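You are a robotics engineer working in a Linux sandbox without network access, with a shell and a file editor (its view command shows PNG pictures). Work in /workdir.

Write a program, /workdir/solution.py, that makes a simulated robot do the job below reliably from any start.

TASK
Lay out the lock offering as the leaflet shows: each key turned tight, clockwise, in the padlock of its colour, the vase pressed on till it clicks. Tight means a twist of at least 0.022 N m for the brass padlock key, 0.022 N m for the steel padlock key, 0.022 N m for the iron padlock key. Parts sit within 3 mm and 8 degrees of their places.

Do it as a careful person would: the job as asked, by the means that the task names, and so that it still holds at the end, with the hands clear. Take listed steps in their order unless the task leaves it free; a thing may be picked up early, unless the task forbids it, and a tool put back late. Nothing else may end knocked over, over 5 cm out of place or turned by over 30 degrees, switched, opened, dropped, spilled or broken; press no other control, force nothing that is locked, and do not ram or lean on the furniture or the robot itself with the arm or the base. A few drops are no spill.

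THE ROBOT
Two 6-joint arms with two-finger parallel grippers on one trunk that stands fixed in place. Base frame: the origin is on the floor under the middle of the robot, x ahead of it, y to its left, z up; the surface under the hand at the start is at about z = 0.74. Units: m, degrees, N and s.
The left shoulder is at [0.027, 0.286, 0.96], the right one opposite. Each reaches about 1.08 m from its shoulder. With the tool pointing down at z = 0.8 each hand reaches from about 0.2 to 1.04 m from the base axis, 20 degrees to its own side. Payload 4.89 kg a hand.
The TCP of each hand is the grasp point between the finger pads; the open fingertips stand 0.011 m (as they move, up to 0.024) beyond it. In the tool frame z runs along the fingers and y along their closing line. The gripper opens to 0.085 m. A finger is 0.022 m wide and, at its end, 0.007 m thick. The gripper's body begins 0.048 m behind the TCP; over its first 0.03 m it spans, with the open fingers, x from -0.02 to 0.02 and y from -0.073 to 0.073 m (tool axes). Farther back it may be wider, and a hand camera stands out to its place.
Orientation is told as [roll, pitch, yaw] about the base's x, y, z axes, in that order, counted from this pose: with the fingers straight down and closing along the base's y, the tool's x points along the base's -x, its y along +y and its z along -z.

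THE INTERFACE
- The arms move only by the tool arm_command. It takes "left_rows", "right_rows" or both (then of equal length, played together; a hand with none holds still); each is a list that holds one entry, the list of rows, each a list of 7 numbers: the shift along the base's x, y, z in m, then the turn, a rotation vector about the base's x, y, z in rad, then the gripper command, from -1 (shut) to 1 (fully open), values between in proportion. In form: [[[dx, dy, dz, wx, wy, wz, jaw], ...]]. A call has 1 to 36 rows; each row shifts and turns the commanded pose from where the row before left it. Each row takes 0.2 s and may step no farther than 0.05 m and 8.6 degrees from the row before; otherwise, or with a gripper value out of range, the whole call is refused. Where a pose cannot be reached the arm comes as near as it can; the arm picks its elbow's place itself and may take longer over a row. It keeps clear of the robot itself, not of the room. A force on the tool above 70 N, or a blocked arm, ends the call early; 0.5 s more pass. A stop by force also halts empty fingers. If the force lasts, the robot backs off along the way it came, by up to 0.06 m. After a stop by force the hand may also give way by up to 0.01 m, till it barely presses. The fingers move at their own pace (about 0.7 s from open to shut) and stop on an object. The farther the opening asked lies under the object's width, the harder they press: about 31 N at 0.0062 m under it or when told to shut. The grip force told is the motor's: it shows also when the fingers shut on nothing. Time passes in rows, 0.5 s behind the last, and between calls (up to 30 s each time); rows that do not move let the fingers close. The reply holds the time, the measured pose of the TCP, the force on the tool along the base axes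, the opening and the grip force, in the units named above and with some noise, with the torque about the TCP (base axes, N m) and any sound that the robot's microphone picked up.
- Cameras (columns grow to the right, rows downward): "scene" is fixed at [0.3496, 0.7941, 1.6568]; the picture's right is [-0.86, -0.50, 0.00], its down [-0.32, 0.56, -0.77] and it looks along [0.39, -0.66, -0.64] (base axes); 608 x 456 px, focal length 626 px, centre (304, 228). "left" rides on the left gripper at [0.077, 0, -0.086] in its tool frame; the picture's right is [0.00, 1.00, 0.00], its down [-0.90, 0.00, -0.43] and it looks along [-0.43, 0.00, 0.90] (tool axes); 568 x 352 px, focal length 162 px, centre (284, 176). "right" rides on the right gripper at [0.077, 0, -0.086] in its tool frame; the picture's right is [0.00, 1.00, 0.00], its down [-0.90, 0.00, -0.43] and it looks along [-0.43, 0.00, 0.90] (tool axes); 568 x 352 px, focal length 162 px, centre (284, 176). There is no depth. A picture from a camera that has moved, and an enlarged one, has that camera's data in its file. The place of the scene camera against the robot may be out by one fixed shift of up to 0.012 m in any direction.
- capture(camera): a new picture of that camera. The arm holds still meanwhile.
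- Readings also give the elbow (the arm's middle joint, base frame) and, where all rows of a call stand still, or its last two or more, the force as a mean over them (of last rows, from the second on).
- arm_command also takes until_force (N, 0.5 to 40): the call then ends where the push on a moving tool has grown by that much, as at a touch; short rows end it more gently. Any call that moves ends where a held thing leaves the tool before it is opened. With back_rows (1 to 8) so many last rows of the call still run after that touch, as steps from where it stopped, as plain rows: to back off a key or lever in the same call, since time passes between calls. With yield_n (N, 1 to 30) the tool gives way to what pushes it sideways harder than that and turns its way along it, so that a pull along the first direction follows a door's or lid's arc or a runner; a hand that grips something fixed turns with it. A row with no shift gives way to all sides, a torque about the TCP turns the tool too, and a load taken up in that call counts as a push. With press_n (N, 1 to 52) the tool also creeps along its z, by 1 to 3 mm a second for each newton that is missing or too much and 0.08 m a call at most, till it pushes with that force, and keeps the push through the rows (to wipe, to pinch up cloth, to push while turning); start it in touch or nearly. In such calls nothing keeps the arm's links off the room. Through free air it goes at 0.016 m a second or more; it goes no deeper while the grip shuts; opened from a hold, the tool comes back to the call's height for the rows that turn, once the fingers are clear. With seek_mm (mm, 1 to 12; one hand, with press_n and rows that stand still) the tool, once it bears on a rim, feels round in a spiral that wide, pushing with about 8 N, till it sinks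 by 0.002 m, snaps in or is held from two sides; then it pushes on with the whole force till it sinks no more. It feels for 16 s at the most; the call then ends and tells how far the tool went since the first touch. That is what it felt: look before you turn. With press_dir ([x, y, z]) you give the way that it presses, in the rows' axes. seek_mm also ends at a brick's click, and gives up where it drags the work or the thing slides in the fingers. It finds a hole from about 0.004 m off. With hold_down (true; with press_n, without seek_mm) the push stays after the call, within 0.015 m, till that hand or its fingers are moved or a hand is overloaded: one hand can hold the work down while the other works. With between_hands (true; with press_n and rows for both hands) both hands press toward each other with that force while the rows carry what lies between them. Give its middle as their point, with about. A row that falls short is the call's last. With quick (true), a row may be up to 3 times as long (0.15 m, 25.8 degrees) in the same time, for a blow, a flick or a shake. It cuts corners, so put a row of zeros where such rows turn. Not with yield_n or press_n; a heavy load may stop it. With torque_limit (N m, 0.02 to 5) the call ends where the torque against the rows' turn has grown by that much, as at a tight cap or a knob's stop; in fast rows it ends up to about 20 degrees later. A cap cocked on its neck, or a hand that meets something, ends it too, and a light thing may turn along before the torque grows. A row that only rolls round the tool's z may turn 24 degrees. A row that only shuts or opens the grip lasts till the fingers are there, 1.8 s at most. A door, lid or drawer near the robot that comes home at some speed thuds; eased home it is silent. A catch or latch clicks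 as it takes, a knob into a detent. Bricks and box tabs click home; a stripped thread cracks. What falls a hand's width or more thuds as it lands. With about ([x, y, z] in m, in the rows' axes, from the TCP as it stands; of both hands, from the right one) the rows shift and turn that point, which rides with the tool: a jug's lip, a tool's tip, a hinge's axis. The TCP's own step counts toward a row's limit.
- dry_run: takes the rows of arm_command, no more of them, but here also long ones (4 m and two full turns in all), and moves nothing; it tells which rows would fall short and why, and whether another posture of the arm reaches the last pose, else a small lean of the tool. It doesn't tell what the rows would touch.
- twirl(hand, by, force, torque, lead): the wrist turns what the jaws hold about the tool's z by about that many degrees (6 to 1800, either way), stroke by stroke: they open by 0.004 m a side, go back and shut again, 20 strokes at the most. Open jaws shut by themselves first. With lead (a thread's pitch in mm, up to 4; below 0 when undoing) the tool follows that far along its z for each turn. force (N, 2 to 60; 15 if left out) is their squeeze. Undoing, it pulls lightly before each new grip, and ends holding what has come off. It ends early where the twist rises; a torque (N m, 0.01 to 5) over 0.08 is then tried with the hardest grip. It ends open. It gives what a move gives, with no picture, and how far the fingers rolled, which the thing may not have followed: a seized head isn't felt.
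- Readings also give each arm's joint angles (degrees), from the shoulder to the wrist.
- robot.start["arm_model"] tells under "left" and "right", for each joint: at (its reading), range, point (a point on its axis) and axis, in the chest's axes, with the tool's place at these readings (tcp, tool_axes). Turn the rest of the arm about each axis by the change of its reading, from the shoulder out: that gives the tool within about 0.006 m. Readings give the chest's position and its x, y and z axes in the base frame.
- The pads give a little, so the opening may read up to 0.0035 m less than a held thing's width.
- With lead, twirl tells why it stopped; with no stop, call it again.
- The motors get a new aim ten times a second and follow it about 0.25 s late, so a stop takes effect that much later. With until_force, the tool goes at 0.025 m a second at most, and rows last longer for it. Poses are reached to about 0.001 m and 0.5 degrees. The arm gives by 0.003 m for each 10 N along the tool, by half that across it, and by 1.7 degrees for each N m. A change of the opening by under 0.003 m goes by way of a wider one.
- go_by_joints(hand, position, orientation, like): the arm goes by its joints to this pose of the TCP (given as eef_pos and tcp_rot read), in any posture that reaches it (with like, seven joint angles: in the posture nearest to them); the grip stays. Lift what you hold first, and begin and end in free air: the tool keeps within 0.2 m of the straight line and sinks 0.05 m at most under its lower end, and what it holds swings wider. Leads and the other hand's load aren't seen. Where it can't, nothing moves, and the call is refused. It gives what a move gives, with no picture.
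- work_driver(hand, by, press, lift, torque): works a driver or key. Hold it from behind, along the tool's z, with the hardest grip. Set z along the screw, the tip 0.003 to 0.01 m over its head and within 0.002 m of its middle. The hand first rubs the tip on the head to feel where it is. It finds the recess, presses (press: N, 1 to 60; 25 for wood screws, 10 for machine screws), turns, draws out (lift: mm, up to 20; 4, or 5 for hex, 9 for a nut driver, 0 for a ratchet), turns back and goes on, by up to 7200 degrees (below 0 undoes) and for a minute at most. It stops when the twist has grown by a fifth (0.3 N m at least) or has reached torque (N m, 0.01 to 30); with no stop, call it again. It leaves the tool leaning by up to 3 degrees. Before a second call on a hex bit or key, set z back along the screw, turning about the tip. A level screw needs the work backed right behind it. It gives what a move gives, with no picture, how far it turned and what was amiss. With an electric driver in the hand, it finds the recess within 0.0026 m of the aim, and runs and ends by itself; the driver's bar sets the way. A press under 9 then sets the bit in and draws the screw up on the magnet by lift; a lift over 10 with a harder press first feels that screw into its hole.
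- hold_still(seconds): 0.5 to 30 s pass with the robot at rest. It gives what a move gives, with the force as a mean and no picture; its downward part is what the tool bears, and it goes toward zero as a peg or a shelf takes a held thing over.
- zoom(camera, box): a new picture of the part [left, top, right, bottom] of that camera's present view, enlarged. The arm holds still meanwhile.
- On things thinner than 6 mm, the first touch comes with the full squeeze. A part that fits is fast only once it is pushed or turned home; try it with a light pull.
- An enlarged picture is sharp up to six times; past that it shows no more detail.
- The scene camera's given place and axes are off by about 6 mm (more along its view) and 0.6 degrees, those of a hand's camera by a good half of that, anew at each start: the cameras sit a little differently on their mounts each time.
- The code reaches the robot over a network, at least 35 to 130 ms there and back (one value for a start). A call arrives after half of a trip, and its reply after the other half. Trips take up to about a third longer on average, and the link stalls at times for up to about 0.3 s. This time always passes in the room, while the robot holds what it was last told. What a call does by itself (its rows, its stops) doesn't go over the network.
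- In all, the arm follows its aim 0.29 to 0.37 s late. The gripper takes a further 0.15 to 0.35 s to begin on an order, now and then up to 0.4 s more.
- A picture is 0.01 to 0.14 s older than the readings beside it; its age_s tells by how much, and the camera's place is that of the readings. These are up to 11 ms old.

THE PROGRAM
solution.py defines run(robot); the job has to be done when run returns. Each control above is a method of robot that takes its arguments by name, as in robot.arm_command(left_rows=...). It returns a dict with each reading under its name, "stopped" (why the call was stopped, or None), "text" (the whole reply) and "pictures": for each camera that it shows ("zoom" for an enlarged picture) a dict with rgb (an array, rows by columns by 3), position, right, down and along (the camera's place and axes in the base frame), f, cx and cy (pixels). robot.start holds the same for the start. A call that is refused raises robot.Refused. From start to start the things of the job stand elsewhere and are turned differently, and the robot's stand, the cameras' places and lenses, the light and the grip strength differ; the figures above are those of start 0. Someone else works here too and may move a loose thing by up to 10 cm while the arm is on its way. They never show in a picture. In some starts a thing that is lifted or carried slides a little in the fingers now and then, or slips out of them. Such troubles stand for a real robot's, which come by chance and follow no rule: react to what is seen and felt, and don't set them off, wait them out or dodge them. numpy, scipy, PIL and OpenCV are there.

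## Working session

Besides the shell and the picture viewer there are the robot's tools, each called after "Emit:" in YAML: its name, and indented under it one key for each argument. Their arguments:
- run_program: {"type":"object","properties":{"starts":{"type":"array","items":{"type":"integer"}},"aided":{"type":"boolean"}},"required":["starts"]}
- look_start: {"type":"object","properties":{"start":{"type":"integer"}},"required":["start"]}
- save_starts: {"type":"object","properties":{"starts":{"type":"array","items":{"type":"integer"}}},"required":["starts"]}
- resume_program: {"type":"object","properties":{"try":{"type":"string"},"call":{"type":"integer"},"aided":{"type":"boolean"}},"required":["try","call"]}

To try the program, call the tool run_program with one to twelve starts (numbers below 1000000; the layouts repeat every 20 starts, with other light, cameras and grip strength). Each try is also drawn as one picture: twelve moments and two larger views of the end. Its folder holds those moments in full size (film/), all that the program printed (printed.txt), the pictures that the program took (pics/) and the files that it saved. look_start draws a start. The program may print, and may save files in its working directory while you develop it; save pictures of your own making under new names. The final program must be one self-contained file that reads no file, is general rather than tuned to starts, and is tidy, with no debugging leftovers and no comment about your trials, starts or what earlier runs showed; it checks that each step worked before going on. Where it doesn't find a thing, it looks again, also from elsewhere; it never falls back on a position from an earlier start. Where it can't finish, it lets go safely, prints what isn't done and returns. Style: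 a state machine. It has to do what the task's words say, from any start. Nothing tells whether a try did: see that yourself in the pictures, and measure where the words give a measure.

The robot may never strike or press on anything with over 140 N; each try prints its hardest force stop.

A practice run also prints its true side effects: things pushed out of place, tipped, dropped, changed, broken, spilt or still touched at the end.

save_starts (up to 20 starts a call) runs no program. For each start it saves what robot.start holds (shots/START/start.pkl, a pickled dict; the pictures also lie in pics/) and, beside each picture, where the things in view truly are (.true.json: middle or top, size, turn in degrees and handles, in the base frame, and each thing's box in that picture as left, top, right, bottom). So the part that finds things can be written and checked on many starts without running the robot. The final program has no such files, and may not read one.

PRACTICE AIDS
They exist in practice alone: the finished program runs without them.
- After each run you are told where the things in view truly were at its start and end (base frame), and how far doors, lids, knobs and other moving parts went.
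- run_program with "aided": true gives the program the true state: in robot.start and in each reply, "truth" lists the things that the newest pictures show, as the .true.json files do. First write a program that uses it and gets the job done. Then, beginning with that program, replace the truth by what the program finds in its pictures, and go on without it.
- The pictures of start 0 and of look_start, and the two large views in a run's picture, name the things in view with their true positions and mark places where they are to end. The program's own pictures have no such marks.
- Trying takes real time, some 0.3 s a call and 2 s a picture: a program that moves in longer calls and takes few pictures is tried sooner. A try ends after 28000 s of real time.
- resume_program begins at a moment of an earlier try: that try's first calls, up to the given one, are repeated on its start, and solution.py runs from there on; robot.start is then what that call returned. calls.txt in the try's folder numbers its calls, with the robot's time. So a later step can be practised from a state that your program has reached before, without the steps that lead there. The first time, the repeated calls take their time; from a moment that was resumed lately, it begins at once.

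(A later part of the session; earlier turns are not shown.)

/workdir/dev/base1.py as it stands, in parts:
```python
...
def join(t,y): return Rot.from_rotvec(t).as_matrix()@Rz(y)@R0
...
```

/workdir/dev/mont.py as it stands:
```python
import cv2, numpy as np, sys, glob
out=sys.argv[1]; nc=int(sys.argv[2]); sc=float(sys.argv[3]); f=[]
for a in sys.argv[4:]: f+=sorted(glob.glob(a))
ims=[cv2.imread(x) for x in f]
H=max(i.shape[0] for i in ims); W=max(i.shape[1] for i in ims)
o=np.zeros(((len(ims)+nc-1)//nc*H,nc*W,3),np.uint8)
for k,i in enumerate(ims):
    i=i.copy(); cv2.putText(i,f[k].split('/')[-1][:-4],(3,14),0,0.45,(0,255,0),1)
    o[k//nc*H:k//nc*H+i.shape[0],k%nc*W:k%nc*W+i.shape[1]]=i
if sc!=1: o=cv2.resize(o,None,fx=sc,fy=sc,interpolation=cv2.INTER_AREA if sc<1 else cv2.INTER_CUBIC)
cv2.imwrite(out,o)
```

```bash
cd /workdir; python dev/mont.py v/a.png 5 0.6 "runs/006_start9/pics/*zoom*.png"; python - <<'E'
import pickle,json,glob,numpy as np
for s in range(20):
    st=pickle.load(open(f'shots/{s}/start.pkl','rb'))
    T={}
    for f in glob.glob(f'shots/{s}/pics/*.true.json'):
        for t in json.load(open(f))['things']: T[t['name']]=t
    short={'copper lock dish':'dish','brass padlock':'Pb','steel padlock':'Ps','iron padlock':'Pi','kumkum cup':'Ck','turmeric cup':'Ct','rice cup':'Cr','pink rose':'rose','brass bud vase':'vase','brass padlock key':'Kb'}
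    print(s,' '.join(f"{v}({T[k]['centre'][0]*1e3:.0f},{T[k]['centre'][1]*1e3:.0f},{T[k]['centre'][2]*1e3:.0f}"+(f" t{T[k]['tilt']} y{T[k]['yaw']:.0f}" if T[k]['tilt'] else '')+')' if k in T else v+'?' for k,v in short.items()), [n for n in T if n not in short and 'key' not in n], st['left_eef_pos'],st['right_eef_pos'], st['chest position'])
E
```

```text
0 dish(835,-35,769) Pb(918,134,758) Ps(701,124,757 t26 y-80) Pi(747,222,758) Ck(995,-280,754 t85 y68) Ct(604,-130,754) Cr(709,-384,754) rose(681,11,766) vase(619,-196,761) Kb(927,-230,775) [] [0.5359, 0.1639, 1.0935] [0.6187, -0.42, 1.0766] [0.0001, -0.0, 0.96]
1 dish(711,-14,769) Pb(787,206,758) Ps(668,220,758) Pi(481,26,749) Ck(652,-222,763) Ct(477,-39,754) Cr(952,-270,754) rose(637,-335,766) vase(568,120,769) Kb(777,-230,775) ['blue felt board', 'lock offering leaflet'] [0.6288, 0.1628, 1.0089] [0.6468, -0.4425, 1.0188] [-0.0001, 0.0, 0.9599]
2 dish(640,26,769) Pb(580,201,758) Ps(724,293,759 t26 y-139) Pi(441,136,749) Ck(606,-146,763) Ct(376,-160,754) Cr(524,-316,754) rose(458,61,766) vase(406,-3,761) Kb(728,-171,775) ['blue felt board'] [0.5422, 0.1422, 1.0821] [0.5321, -0.2877, 1.0682] [-0.0002, 0.0, 0.96]
3 dish(685,115,769) Pb(800,286,758) Ps(531,342,751 t17 y179) Pi(709,407,749) Ck(456,69,754) Ct(703,-257,754) Cr(423,-38,754) rose(626,-185,766) vase(760,-212,761) Kb(777,-80,775) ['blue felt board'] [0.5551, 0.3068, 1.0276] [0.5364, -0.1624, 1.0653] [0.0, 0.0, 0.9601]
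4 dish(800,69,769) Pb(861,350,755 t15 y-48) Ps(702,297,758) Pi(586,62,749) Ck(955,-194,754 t85 y112) Ct(734,-234,754 t85 y-6) Cr(563,-234,754) rose(672,-117,775) vase(787,-256,761) Kb(891,-126,775) [] [0.5076, 0.2376, 1.0912] [0.5788, -0.2859, 1.0701] [0.0, -0.0001, 0.9599]
5 dish(740,-78,769) Pb(530,50,749) Ps(743,151,758) Pi(663,156,758) Ck(668,-280,763) Ct(560,-238,754) Cr(658,-379,754) rose(540,-101,766) vase(809,-397,761) Kb(833,-272,775) ['blue felt board'] [0.5523, 0.0949, 1.0707] [0.6045, -0.3495, 1.0923] [0.0, -0.0001, 0.9601]
6 dish(835,-35,769) Pb(733,172,758) Ps(813,146,758) Pi(788,247,754 t20 y7) Ck(762,-295,763) Ct(656,-230,754) Cr(744,-357,754) rose(1011,-307,766) vase(891,-256,769) Kb(927,-230,775) [] [0.5705, 0.2026, 1.1062] [0.5556, -0.3311, 1.11] [-0.0, -0.0001, 0.9598]
7 dish(780,126,769) Pb(877,313,758) Ps(778,309,758) Pi(647,320,756 t16 y-30) Ck(744,-247,754) Ct(810,-60,763) Cr(597,141,754) rose(699,-136,775) vase(817,-212,761) Kb(866,-72,775) [] [0.6434, 0.4595, 1.0702] [0.5468, -0.1226, 1.0934] [0.0001, 0.0001, 0.9599]
8 dish(785,15,769) Pb(783,247,758) Ps(610,96,749) Pi(554,-4,749) Ck(779,-197,763) Ct(661,-302,754) Cr(621,-137,754 t85 y-90) rose(628,10,766) vase(557,-250,761) Kb(877,-180,775) ['blue felt board'] [0.5423, 0.1414, 1.0824] [0.5176, -0.322, 1.0094] [-0.0002, -0.0001, 0.9599]
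9 dish(635,15,769) Pb(753,241,758) Ps(662,264,758) Pi(560,215,758) Ck(528,-273,754) Ct(668,-160,763) Cr(491,95,754) rose(453,-191,766) vase(465,-85,761) Kb(727,-180,775) ['blue felt board'] [0.5382, 0.2945, 1.0471] [0.505, -0.2431, 1.0302] [-0.0002, 0.0, 0.9601]
10 dish(685,65,769) Pb(533,314,751 t18 y-178) Ps(671,319,758) Pi(487,108,749) Ck(717,-280,754) Ct(617,-234,754 t85 y-1) Cr(929,-232,754) rose(828,-196,766) vase(543,-139,761) Kb(777,-130,775) ['blue felt board', 'lock offering leaflet'] [0.567, 0.2527, 1.0054] [0.5088, -0.2351, 1.0105] [-0.0001, 0.0001, 0.9599]
11 dish(691,118,769) Pb(775,360,758) Ps(616,388,759 t22 y-59) Pi(455,70,749) Ck(675,-258,754) Ct(614,-85,763) Cr(756,-213,754) rose(716,-57,775) vase(545,-96,761) Kb(783,-77,775) ['blue felt board'] [0.5865, 0.2208, 1.058] [0.5708, -0.2103, 1.0614] [0.0001, -0.0002, 0.9599]
12 dish(685,65,769) Pb(490,239,749) Ps(786,314,758) Pi(703,298,758) Ck(844,-197,754 t85 y-116) Ct(671,-248,754) Cr(731,-260,754) rose(574,-228,766) vase(501,-49,761) Kb(777,-130,775) ['blue felt board'] [0.5153, 0.2206, 1.1086] [0.6564, -0.3016, 1.0186] [-0.0001, -0.0001, 0.9602]
13 dish(835,65,769) Pb(915,277,758) Ps(597,128,749) Pi(573,17,749) Ck(865,-253,754) Ct(803,-178,763) Cr(727,-142,763) rose(802,-257,766) vase(1066,-200,761) Kb(927,-130,775) ['blue felt board'] [0.6099, 0.2285, 1.0913] [0.5093, -0.2338, 1.0504] [0.0, -0.0001, 0.9601]
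14 dish(735,65,769) Pb(768,248,758) Ps(693,382,749) Pi(675,270,758) Ck(794,-248,754) Ct(562,-266,754) Cr(574,-114,754 t85 y-92) rose(565,-197,766) vase(729,-249,761) Kb(827,-130,775) ['blue felt board'] [0.6874, 0.3989, 1.022] [0.5674, -0.2612, 1.0304] [-0.0, -0.0001, 0.9598]
15 dish(685,15,769) Pb(742,234,758) Ps(594,274,758) Pi(559,172,758) Ck(579,-172,763) Ct(457,-227,754) Cr(855,-247,754) rose(626,-319,766) vase(698,-291,761) Kb(777,-180,775) ['blue felt board', 'lock offering leaflet'] [0.5858, 0.1891, 1.0958] [0.5211, -0.2067, 1.0829] [0.0002, 0.0001, 0.9598]
16 dish(685,-35,769) Pb(658,163,758) Ps(581,230,758) Pi(790,222,758) Ck(432,-153,754) Ct(901,-284,754) Cr(706,-340,754) rose(644,-356,766) vase(531,-45,761) Kb(777,-230,775) ['blue felt board'] [0.5461, 0.1266, 1.0232] [0.5623, -0.2952, 1.1098] [-0.0001, 0.0001, 0.9599]
17 dish(789,60,769) Pb(897,302,758) Ps(761,296,758) Pi(566,4,749) Ck(568,72,754) Ct(613,-69,754) Cr(664,-198,763) rose(848,-268,766) vase(686,-265,761) Kb(879,-136,775) ['blue felt board'] [0.593, 0.1497, 1.04] [0.5536, -0.3334, 1.0412] [-0.0001, -0.0, 0.96]
18 dish(685,65,769) Pb(589,349,752 t26 y57) Ps(486,174,749) Pi(576,215,758) Ck(496,104,754) Ct(418,53,754) Cr(685,-103,763) rose(641,-241,766) vase(858,-144,751 t91 y76) Kb(777,-130,775) ['blue felt board'] [0.5106, 0.2314, 1.1067] [0.6441, -0.3062, 1.0479] [-0.0001, 0.0, 0.9602]
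19 dish(735,-35,769) Pb(527,-1,749) Ps(692,142,758) Pi(517,95,749) Ck(812,-353,754) Ct(739,-367,754) Cr(526,-92,754) rose(582,-90,766) vase(902,-323,761) Kb(827,-230,775) [] [0.5268, 0.1914, 1.096] [0.537, -0.3142, 1.0699] [-0.0, -0.0001, 0.9601]
```

View /workdir/v/a.png

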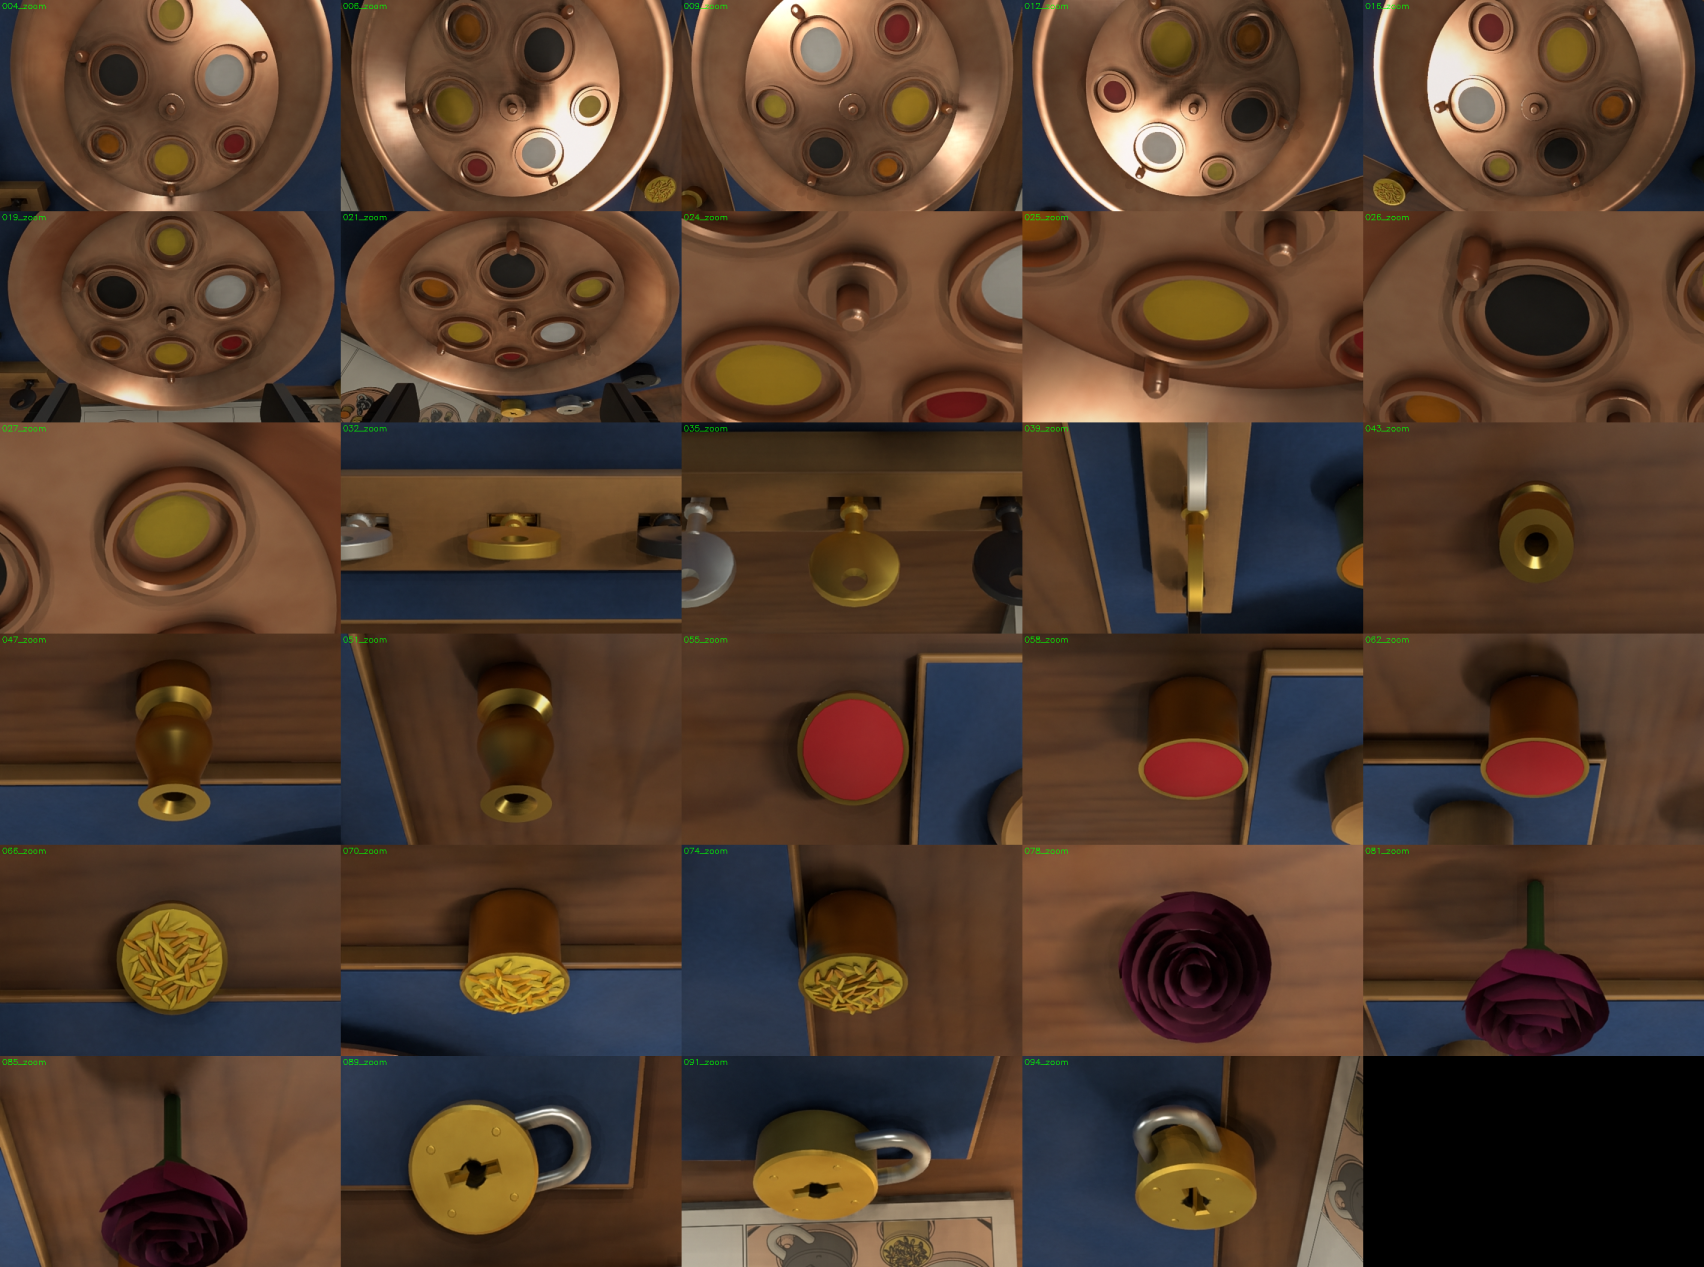

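```bash
mkdir -p /workdir/src; cd /workdir; cat > src/a_geom.py <<'E'
"""Lay out the lock offering: three padlocks, their keys, three cups, the vase and the rose.

Lengths are in millimetres, angles in degrees, and poses are 4x4 matrices in the base frame.
The hand cameras find things by fitting the outlines of simple solid models to their pictures;
the same models keep the hands clear of them.
"""
import itertools
from dataclasses import dataclass, field
from enum import Enum, auto
from functools import lru_cache

import cv2
import numpy as np
from scipy.optimize import linear_sum_assignment
from scipy.spatial.transform import Rotation

# --------------------------------------------------------------------------- geometry

X, Y, Z = np.eye(3)
IDENTITY = np.eye(4)


def shift(x=0.0, y=0.0, z=0.0):
    pose = np.eye(4)
    pose[:3, 3] = x, y, z
    return pose


def turn(axis, degrees=1.0):
    """Rotation about an axis through the origin, by its length times the angle."""
    pose = np.eye(4)
    pose[:3, :3] = cv2.Rodrigues(np.radians(degrees) * np.asarray(axis, float))[0]
    return pose


def turn_about(point, axis, degrees=1.0):
    return shift(*point) @ turn(axis, degrees) @ shift(*-np.asarray(point))


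def carry(pose, points):
    return np.asarray(points) @ pose[:3, :3].T + pose[:3, 3]


def inverse(pose):
    return np.linalg.inv(pose)


def unit(vectors):
    return vectors / (np.linalg.norm(vectors, axis=-1, keepdims=True) + 1e-12)


def wrap(degrees, period=360.0):
    return (degrees + period / 2) % period - period / 2


def angle_between(a, b):
    return np.degrees(np.arccos(np.clip(np.sum(unit(a) * unit(b), axis=-1), -1, 1)))


def yaw_of(pose):
    return np.degrees(np.arctan2(pose[1, 0] - pose[0, 1], pose[0, 0] + pose[1, 1]))


def tilt_of(pose):
    return angle_between(pose[..., :3, 2], Z)


def rotation_between(a, b):
    """Rotation vector, in degrees and base axes, that takes pose a to pose b."""
    return Rotation.from_matrix(b[:3, :3] @ a[:3, :3].T).as_rotvec(degrees=True)


def gap_between(a, b):
    return np.linalg.norm(a[:3, 3] - b[:3, 3])


def ring(radius, height, spacing=2.0, centre=(0.0, 0.0)):
    """Closed polyline round a level circle."""
    phi = np.linspace(0, 2 * np.pi, max(12, int(2 * np.pi * radius / spacing)) + 1)
    return np.c_[centre[0] + radius * np.cos(phi), centre[1] + radius * np.sin(phi),
                 np.full_like(phi, height)]


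def edge_rows(points, tangents, weights):
    """Edge samples as rows of point, tangent and weight."""
    return np.c_[points, unit(tangents), np.broadcast_to(weights, len(points))]


def circle_edges(radius, height, weight, spacing=2.0, centre=(0.0, 0.0)):
    points = ring(radius, height, spacing, centre)[:-1]
    return edge_rows(points, np.cross(Z, points - [*centre, 0]), weight)


def line_edges(start, end, weight, spacing=2.0):
    start, end = np.array(start, float), np.array(end, float)
    count = max(1, round(np.linalg.norm(end - start) / spacing))
    along = (np.arange(count)[:, None] + 0.5) / count
    return edge_rows(start + along * (end - start), np.tile(end - start, (count, 1)), weight)


def carry_edges(pose, edges):
    return np.c_[carry(pose, edges[:, :3]), edges[:, 3:6] @ pose[:3, :3].T, edges[:, 6]]


NO_EDGES = np.zeros((0, 7))


class Solid:
    """A piece of a shape. It tells the distance to it and the edges that an eye sees on it."""

    def __init__(self, frame, low, high):
        self.frame, self.unframe = frame, inverse(frame)
        self.low, self.high = np.array(low, float), np.array(high, float)

    def distance(self, points):
        return self.local_distance(carry(self.unframe, points))

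    def edges(self, eye):
        return carry_edges(self.frame, self.local_edges(carry(self.unframe, eye)))

    def corners(self):
        return carry(self.frame, list(itertools.product(*zip(self.low, self.high))))

    def hides(self, points, eye):
        """Which points it hides from the eye."""
        start = carry(self.unframe, points)
        ray = carry(self.unframe, eye) - start + 1e-9
        a, b = (self.low - start) / ray, (self.high - start) / ray
        enter = np.minimum(a, b).max(axis=1).clip(0)
        leave = np.maximum(a, b).min(axis=1).clip(None, 1)
        hidden = leave > enter
        if hidden.any():
            steps = np.linspace(0.01, 0.99, 16)
            along = enter[hidden, None] + (leave - enter)[hidden, None] * steps
            probes = start[hidden, None] + along[..., None] * ray[hidden, None]
            hidden[hidden] = (self.local_distance(probes) < -0.2).any(axis=1)
        return hidden


class Lathe(Solid):
    """A solid of revolution. Its outline runs from the bottom round the outside to the top,
    in points of radius, height and the weight of the crease that shows there."""
    CELL, BORDER = 0.2, 16.0

    def __init__(self, outline, frame=IDENTITY, limb=1.0, spacing=2.0):
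        outline = np.array(outline, float)
        widest, bottom, top = outline[:, 0].max(), outline[:, 1].min(), outline[:, 1].max()
        super().__init__(frame, (-widest, -widest, bottom), (widest, widest, top))
        self.origin = np.array([0.0, bottom - self.BORDER])
        self.extent = np.array([widest, top + self.BORDER - bottom]) + self.BORDER
        self.grid = self.distance_grid(outline[:, :2])
        self.creases = np.vstack([NO_EDGES] + [circle_edges(r, z, weight, spacing)
                                               for r, z, weight in outline if weight])
        self.flanks = np.vstack([NO_EDGES] + [
            line_edges((a[0], 0, a[1]), (b[0], 0, b[1]), limb, spacing)
            for a, b in zip(outline, outline[1:]) if limb and b[1] - a[1] > 1.2])

    def distance_grid(self, outline):
        r, z = np.meshgrid(*[np.arange(0, e + self.CELL, self.CELL) for e in self.extent],
                           indexing='ij')
        cells = np.stack([r + 1e-6, z + 1e-6], -1) + self.origin
        nearest, inside = np.full(r.shape, np.inf), np.zeros(r.shape, bool)
        for a, b in zip(outline, outline[1:]):
            along = np.clip((cells - a) @ (b - a) / ((b - a) @ (b - a)), 0, 1)
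            foot = a + along[..., None] * (b - a)
            nearest = np.minimum(nearest, np.linalg.norm(cells - foot, axis=-1))
            if a[1] != b[1]:
                share = (cells[..., 1] - a[1]) / (b[1] - a[1])
                inside ^= (share >= 0) & (share < 1) & (cells[..., 0] < a[0] + share * (b - a)[0])
        return np.where(inside, -nearest, nearest)

    def local_distance(self, points):
        r, z = np.hypot(points[..., 0], points[..., 1]), points[..., 2] - self.origin[1]
        near_r, near_z = np.minimum(r, self.extent[0]), np.clip(z, 0, self.extent[1])
        cells = np.rint(near_r / self.CELL).astype(int), np.rint(near_z / self.CELL).astype(int)
        return self.grid[cells] + 0.7 * np.hypot(r - near_r, z - near_z)

    def local_edges(self, eye):
        r, _, z, dr, _, dz, weight = self.flanks.T
        cosine = (r + dr / dz * (eye[2] - z)) / (np.hypot(eye[0], eye[1]) + 1e-9)
        edges = [self.creases]
        for side in (-1, 1):
            phi = np.arctan2(eye[1], eye[0]) + side * np.arccos(np.clip(cosine, -1, 1))
            c, s = np.cos(phi), np.sin(phi)
            edges.append(np.c_[r * c, r * s, z, dr * c, dr * s, dz, weight][np.abs(cosine) < 1])
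        return np.vstack(edges)


class Block(Solid):
    """A box; the weights are those of its top, upright and bottom edges."""

    def __init__(self, low, high, weights=(0, 0, 0), frame=IDENTITY, spacing=2.0):
        super().__init__(frame, low, high)
        edges = [NO_EDGES]
        for a, b in itertools.combinations(itertools.product(*zip(low, high)), 2):
            weight = weights[1 if a[2] != b[2] else 0 if a[2] == high[2] else 2]
            if weight and np.count_nonzero(np.subtract(a, b)) == 1:
                edges.append(line_edges(a, b, weight, spacing))
        self.creases = np.vstack(edges)

    def local_distance(self, points):
        out = np.maximum(self.low - points, points - self.high)
        return np.linalg.norm(out.clip(0), axis=-1) + out.max(axis=-1).clip(None, 0)

    def local_edges(self, eye):
        return self.creases


class Hoop(Solid):
    """A round wire bent to a U: legs along x from start to the bend's centre at the origin."""

    def __init__(self, start, bend, wire, frame, weight):
        out = bend + wire
        super().__init__(frame, (start, -out, -wire), (out, out, wire))
        self.start, self.bend, self.wire = start, bend, wire
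        arc = circle_edges(bend, 0, weight)
        self.spine = np.vstack([arc[arc[:, 0] > 0]] + [
            line_edges((start, y, 0), (0, y, 0), weight) for y in (-bend, bend)])

    def local_distance(self, points):
        x, y, z = np.moveaxis(points, -1, 0)
        across = np.hypot(x.clip(0), y) - self.bend
        return np.sqrt(across ** 2 + z ** 2 + (self.start - x).clip(0) ** 2) - self.wire

    def local_edges(self, eye):
        aside = self.wire * unit(np.cross(self.spine[:, 3:6], eye - self.spine[:, :3]))
        return np.vstack([np.c_[self.spine[:, :3] + side * aside, self.spine[:, 3:]]
                          for side in (-1, 1)])


class Shape:
    """Solids, with the marks on their surface and the patches that show their colour."""

    def __init__(self, name, solids, marks=(), patch=None, symmetry=1):
        self.name, self.solids, self.patch, self.symmetry = name, solids, patch, symmetry
        self.marks = np.vstack([NO_EDGES, *marks])
        corners = np.vstack([solid.corners() for solid in solids])
        self.low, self.high = corners.min(axis=0), corners.max(axis=0)
        self.middle = (self.low + self.high) / 2
        self.radius = np.linalg.norm(self.high - self.low) / 2

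    def distance(self, points):
        return np.min([solid.distance(points) for solid in self.solids], axis=0)

    def hides(self, points, eye):
        return np.any([solid.hides(points, eye) for solid in self.solids], axis=0)

    def edges(self, eye):
        """The edge samples that the eye sees, both in the shape's own frame."""
        edges = np.vstack([self.marks] + [solid.edges(eye) for solid in self.solids])
        return edges[~self.hides(edges[:, :3], eye)]


@dataclass(eq=False)
class Body:
    """A shape at a pose."""
    shape: Shape
    pose: np.ndarray

    @property
    def middle(self):
        return carry(self.pose, self.shape.middle)

    def distance(self, points):
        return self.shape.distance(carry(inverse(self.pose), points))

    def hides(self, points, eye):
        back = inverse(self.pose)
        return self.shape.hides(carry(back, points), carry(back, eye))

    def edges(self, eye):
        return carry_edges(self.pose, self.shape.edges(carry(inverse(self.pose), eye)))


E
python - <<'E'
import pickle,numpy as np
st=pickle.load(open('/workdir/shots/1/start.pkl','rb'))
print(st.keys()); p=st['pictures']['left']; print({k:v for k,v in p.items() if k!='rgb'})
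for j in st['arm_model']['left']['joints'] if isinstance(st['arm_model']['left'],dict) and 'joints' in st['arm_model']['left'] else []: print(j)
import json,glob
for s in (1,10,15):
  for f in glob.glob(f'/workdir/shots/{s}/pics/*.true.json'):
    for t in json.load(open(f))['things']:
        if 'leaflet' in t['name'] or 'board' in t['name']: print(s,t)
E
head -30 runs/014_start9/calls.txt | cut -c1-200
```

```text
dict_keys(['stopped', 'text', 't', 'left_eef_pos', 'left_tcp_rot', 'left_contact_force', 'left_torque', 'left_grip_width', 'left_gripper_force', 'left_joint angles', 'left_elbow', 'right_eef_pos', 'right_tcp_rot', 'right_contact_force', 'right_torque', 'right_grip_width', 'right_gripper_force', 'right_joint angles', 'right_elbow', 'chest position', 'chest axes', 'pictures', 'arm_model'])
{'position': array([0.552 , 0.163 , 1.0947]), 'right': array([ 2.e-04,  1.e+00, -3.e-04]), 'down': array([ 9.027e-01, -1.000e-04,  4.301e-01]), 'along': array([ 4.301e-01, -3.000e-04, -9.027e-01]), 'f': 162.2, 'cx': 284.0, 'cy': 176.0, 'age_s': 0.085}
1 {'name': 'blue felt board', 'centre': [0.685, -0.035, 0.754], 'size': [0.54, 0.26, 0.029], 'yaw': -90.0, 'tilt': 0, 'foot_top_z': [0.74, 0.769], 'box': [191, 136, 463, 393]}
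1 {'name': 'lock offering leaflet', 'centre': [0.944, 0.025, 0.873], 'size': [0.42, 0.193, 0.265], 'yaw': -89.0, 'tilt': 0, 'foot_top_z': [0.74, 1.005], 'box': [294, 0, 525, 248]}
1 {'name': 'blue felt board', 'centre': [0.685, -0.035, 0.754], 'size': [0.54, 0.26, 0.029], 'yaw': -90.0, 'tilt': 0, 'foot_top_z': [0.74, 0.769], 'box': [336, 87, 568, 200]}
1 {'name': 'lock offering leaflet', 'centre': [0.944, 0.025, 0.873], 'size': [0.42, 0.193, 0.265], 'yaw': -89.0, 'tilt': 0, 'foot_top_z': [0.74, 1.005], 'box': [374, 207, 568, 352]}
1 {'name': 'blue felt board', 'centre': [0.685, -0.035, 0.754], 'size': [0.54, 0.26, 0.029], 'yaw': -90.0, 'tilt': 0, 'foot_top_z': [0.74, 0.769], 'box': [43, 99, 322, 210]}
1 {'name': 'lock offering leaflet', 'centre': [0.944, 0.025, 0.873], 'size': [0.42, 0.193, 0.265], 'yaw': -89.0, 'tilt': 0, 'foot_top_z': [0.74, 1.005], 'box': [132, 217, 319, 352]}
10 {'name': 'blue felt board', 'centre': [0.685, 0.065, 0.754], 'size': [0.54, 0.26, 0.029], 'yaw': -90.0, 'tilt': 0, 'foot_top_z': [0.74, 0.769], 'box': [174, 181, 370, 301]}
10 {'name': 'lock offering leaflet', 'centre': [0.943, 0.107, 0.873], 'size': [0.42, 0.193, 0.265], 'yaw': -88.0, 'tilt': 0, 'foot_top_z': [0.74, 1.005], 'box': [123, 101, 272, 254]}
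10 {'name': 'blue felt board', 'centre': [0.685, 0.065, 0.754], 'size': [0.54, 0.26, 0.029], 'yaw': -90.0, 'tilt': 0, 'foot_top_z': [0.74, 0.769], 'box': [296, 158, 532, 242]}
10 {'name': 'lock offering leaflet', 'centre': [0.943, 0.107, 0.873], 'size': [0.42, 0.193, 0.265], 'yaw': -88.0, 'tilt': 0, 'foot_top_z': [0.74, 1.005], 'box': [324, 246, 513, 352]}
10 {'name': 'blue felt board', 'centre': [0.685, 0.065, 0.754], 'size': [0.54, 0.26, 0.029], 'yaw': -90.0, 'tilt': 0, 'foot_top_z': [0.74, 0.769], 'box': [66, 132, 323, 227]}
10 {'name': 'lock offering leaflet', 'centre': [0.943, 0.107, 0.873], 'size': [0.42, 0.193, 0.265], 'yaw': -88.0, 'tilt': 0, 'foot_top_z': [0.74, 1.005], 'box': [137, 232, 309, 352]}
15 {'name': 'blue felt board', 'centre': [0.685, 0.015, 0.754], 'size': [0.54, 0.26, 0.029], 'yaw': -90.0, 'tilt': 0, 'foot_top_z': [0.74, 0.769], 'box': [205, 162, 383, 294]}
15 {'name': 'lock offering leaflet', 'centre': [0.934, 0.089, 0.873], 'size': [0.42, 0.193, 0.265], 'yaw': -90.0, 'tilt': 0, 'foot_top_z': [0.74, 1.005], 'box': [291, 72, 414, 228]}
15 {'name': 'blue felt board', 'centre': [0.685, 0.015, 0.754], 'size': [0.54, 0.26, 0.029], 'yaw': -90.0, 'tilt': 0, 'foot_top_z': [0.74, 0.769], 'box': [266, 142, 473, 221]}
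15 {'name': 'lock offering leaflet', 'centre': [0.934, 0.089, 0.873], 'size': [0.42, 0.193, 0.265], 'yaw': -90.0, 'tilt': 0, 'foot_top_z': [0.74, 1.005], 'box': [306, 225, 456, 352]}
15 {'name': 'blue felt board', 'centre': [0.685, 0.015, 0.754], 'size': [0.54, 0.26, 0.029], 'yaw': -90.0, 'tilt': 0, 'foot_top_z': [0.74, 0.769], 'box': [110, 119, 320, 204]}
15 {'name': 'lock offering leaflet', 'centre': [0.934, 0.089, 0.873], 'size': [0.42, 0.193, 0.265], 'yaw': -90.0, 'tilt': 0, 'foot_top_z': [0.74, 1.005], 'box': [145, 209, 326, 334]}
1 4.1 s arm_command
2 5.4 s arm_command
3 6.7 s arm_command
4 8.4 s arm_command
5 9.7 s arm_command
6 10.9 s arm_command
7 13.2 s arm_command
8 14.7 s arm_command
9 14.8 s zoom
10 18.7 s arm_command
11 20.4 s arm_command
12 21.7 s arm_command
13 23.0 s arm_command
14 23.0 s zoom
15 25.3 s arm_command
16 27.4 s arm_command
17 28.9 s arm_command
18 28.9 s zoom
19 31.6 s arm_command
20 32.9 s arm_command
21 34.2 s arm_command
22 35.9 s arm_command
23 37.2 s arm_command
24 38.5 s arm_command
25 41.0 s arm_command
26 42.5 s arm_command
27 42.5 s zoom
28 44.8 s arm_command
29 46.5 s arm_command
30 47.8 s arm_command
```

```bash
cd /workdir; python dev/mont.py v/a.png 3 1 "shots/1/pics/000_[lr]*.png" "shots/10/pics/000_[lr]*.png" "shots/7/pics/000_[lr]*.png"
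```

```text
(no output)
```

View /workdir/v/a.png

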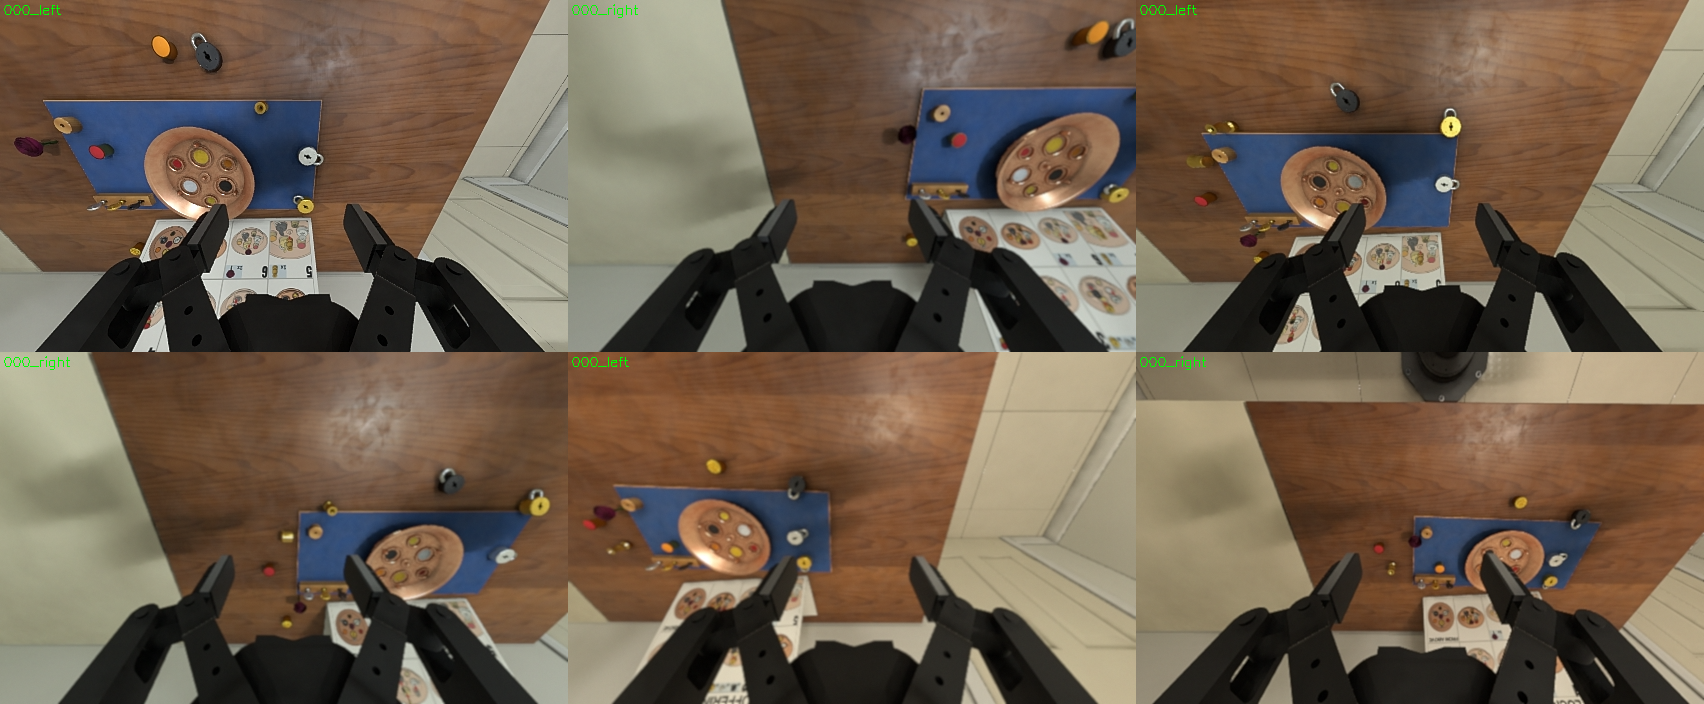

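```bash
cd /workdir; cat > dev/ortho0.py <<'E'
import pickle,numpy as np,cv2
tiles=[]
for s in range(20):
    st=pickle.load(open(f'shots/{s}/start.pkl','rb'))
    xs=np.arange(1500,0,-5.); ys=np.arange(900,-900,-5.)
    P=np.stack(np.meshgrid(xs,ys,indexing='ij')+(np.full((len(xs),len(ys)),740.),),-1)
    out=np.zeros(P.shape,np.uint8)
    for h in ('scene','left','right'):
        p=st['pictures'][h]; M=np.array([p['right'],p['down'],p['along']]); q=(P-np.array(p['position'])*1e3)@M.T
        u=p['cx']+p['f']*q[...,0]/q[...,2]; v=p['cy']+p['f']*q[...,1]/q[...,2]
        im=cv2.remap(p['rgb'],u.astype('f4'),v.astype('f4'),1)
        ok=(q[...,2]>0)&(im.max(-1)>45)
        if h=='left': ok&=P[...,1]>-100
        if h=='right': ok&=P[...,1]<=-100
        out[ok]=im[ok]
    for y in (-800,-600,-400,0,400,600,800): out[:,int((900-y)/5)]=(0,255,0) if y else (255,0,0)
    for x in (200,400,1000,1200): out[int((1500-x)/5)]=(0,255,0)
    cv2.putText(out,str(s),(3,14),0,.5,(255,255,0),1)
    tiles.append(out[...,::-1])
cv2.imwrite('v/a.png',np.vstack([np.hstack(tiles[i:i+5]) for i in range(0,20,5)]))
E
python dev/ortho0.py
```

```text
(no output)
```

View /workdir/v/a.png

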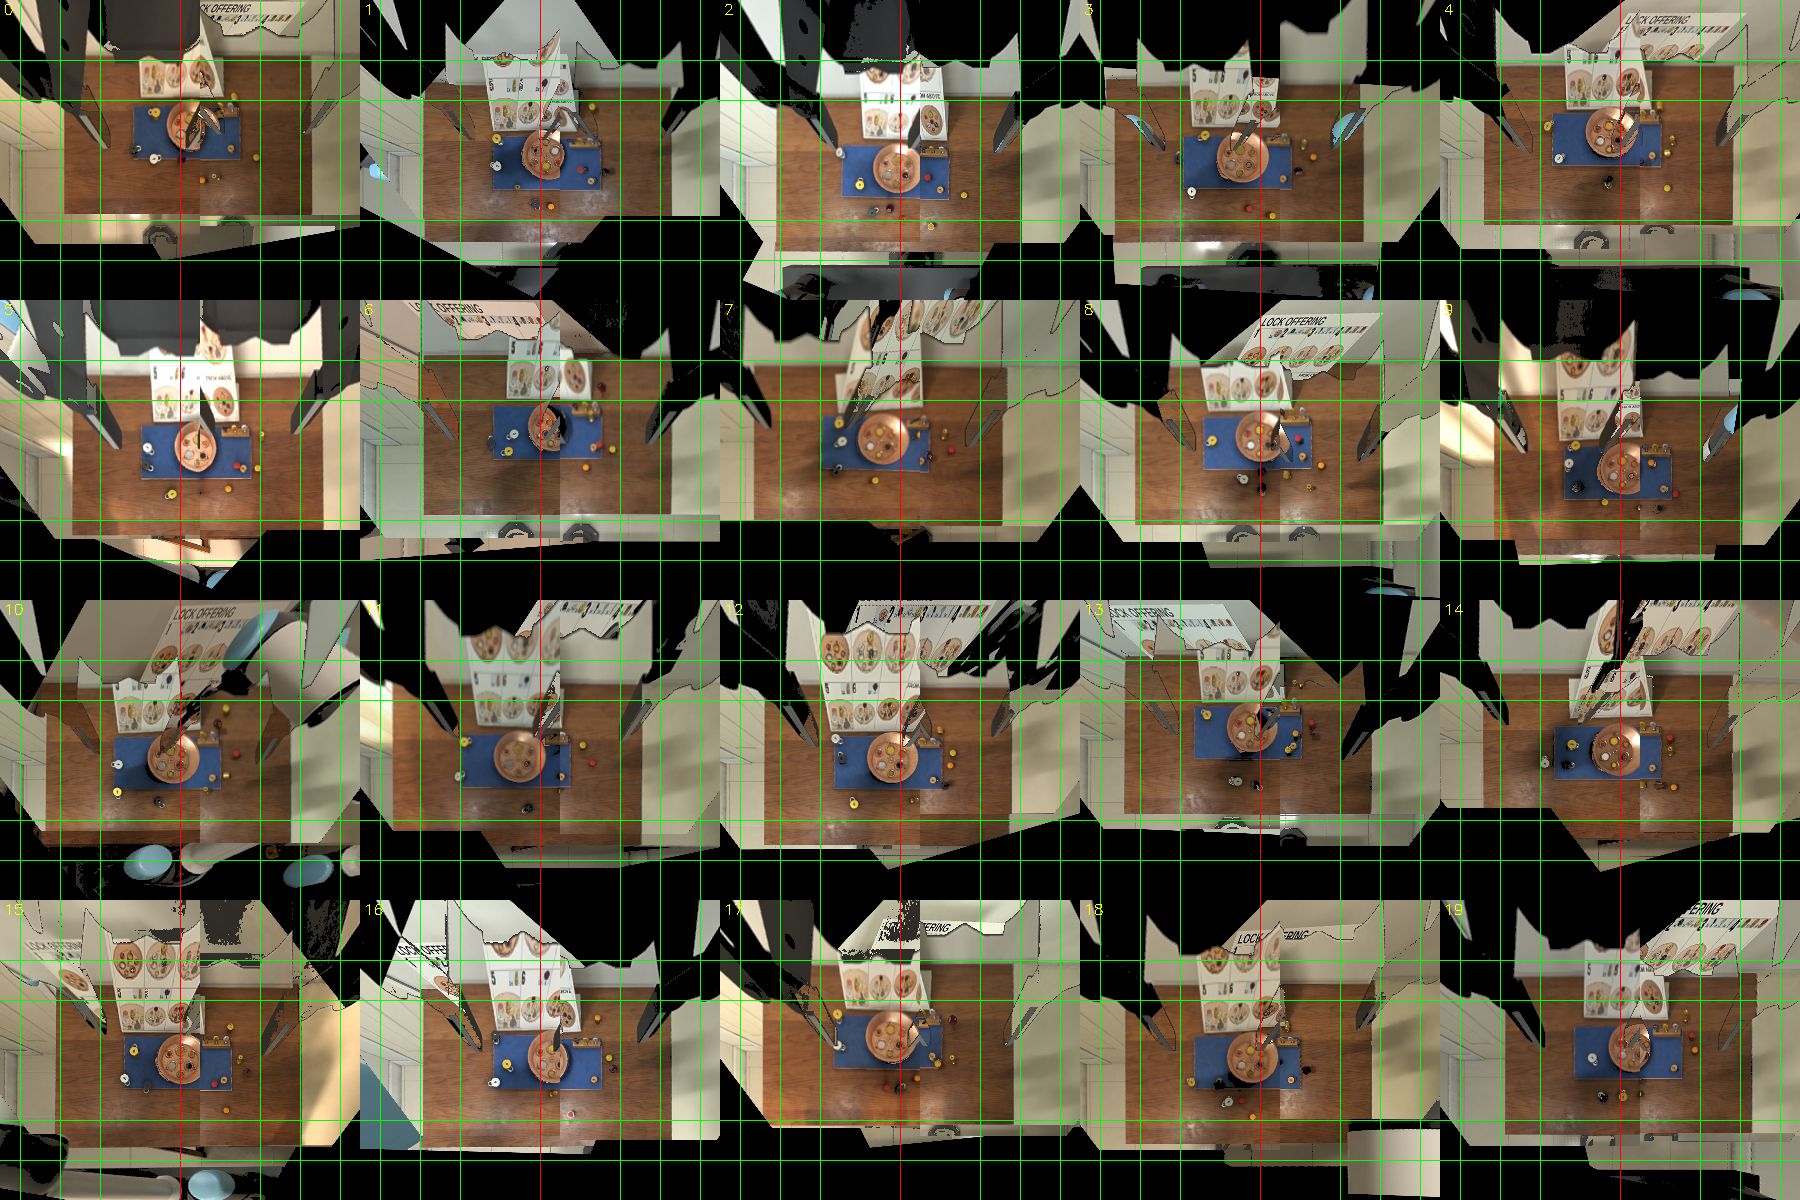

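```bash
cd /workdir; python dev/mont.py v/a.png 4 0.75 "shots/[1-9]/pics/000_scene.png" "shots/1[0-6]/pics/000_scene.png"
```

```text
(no output)
```

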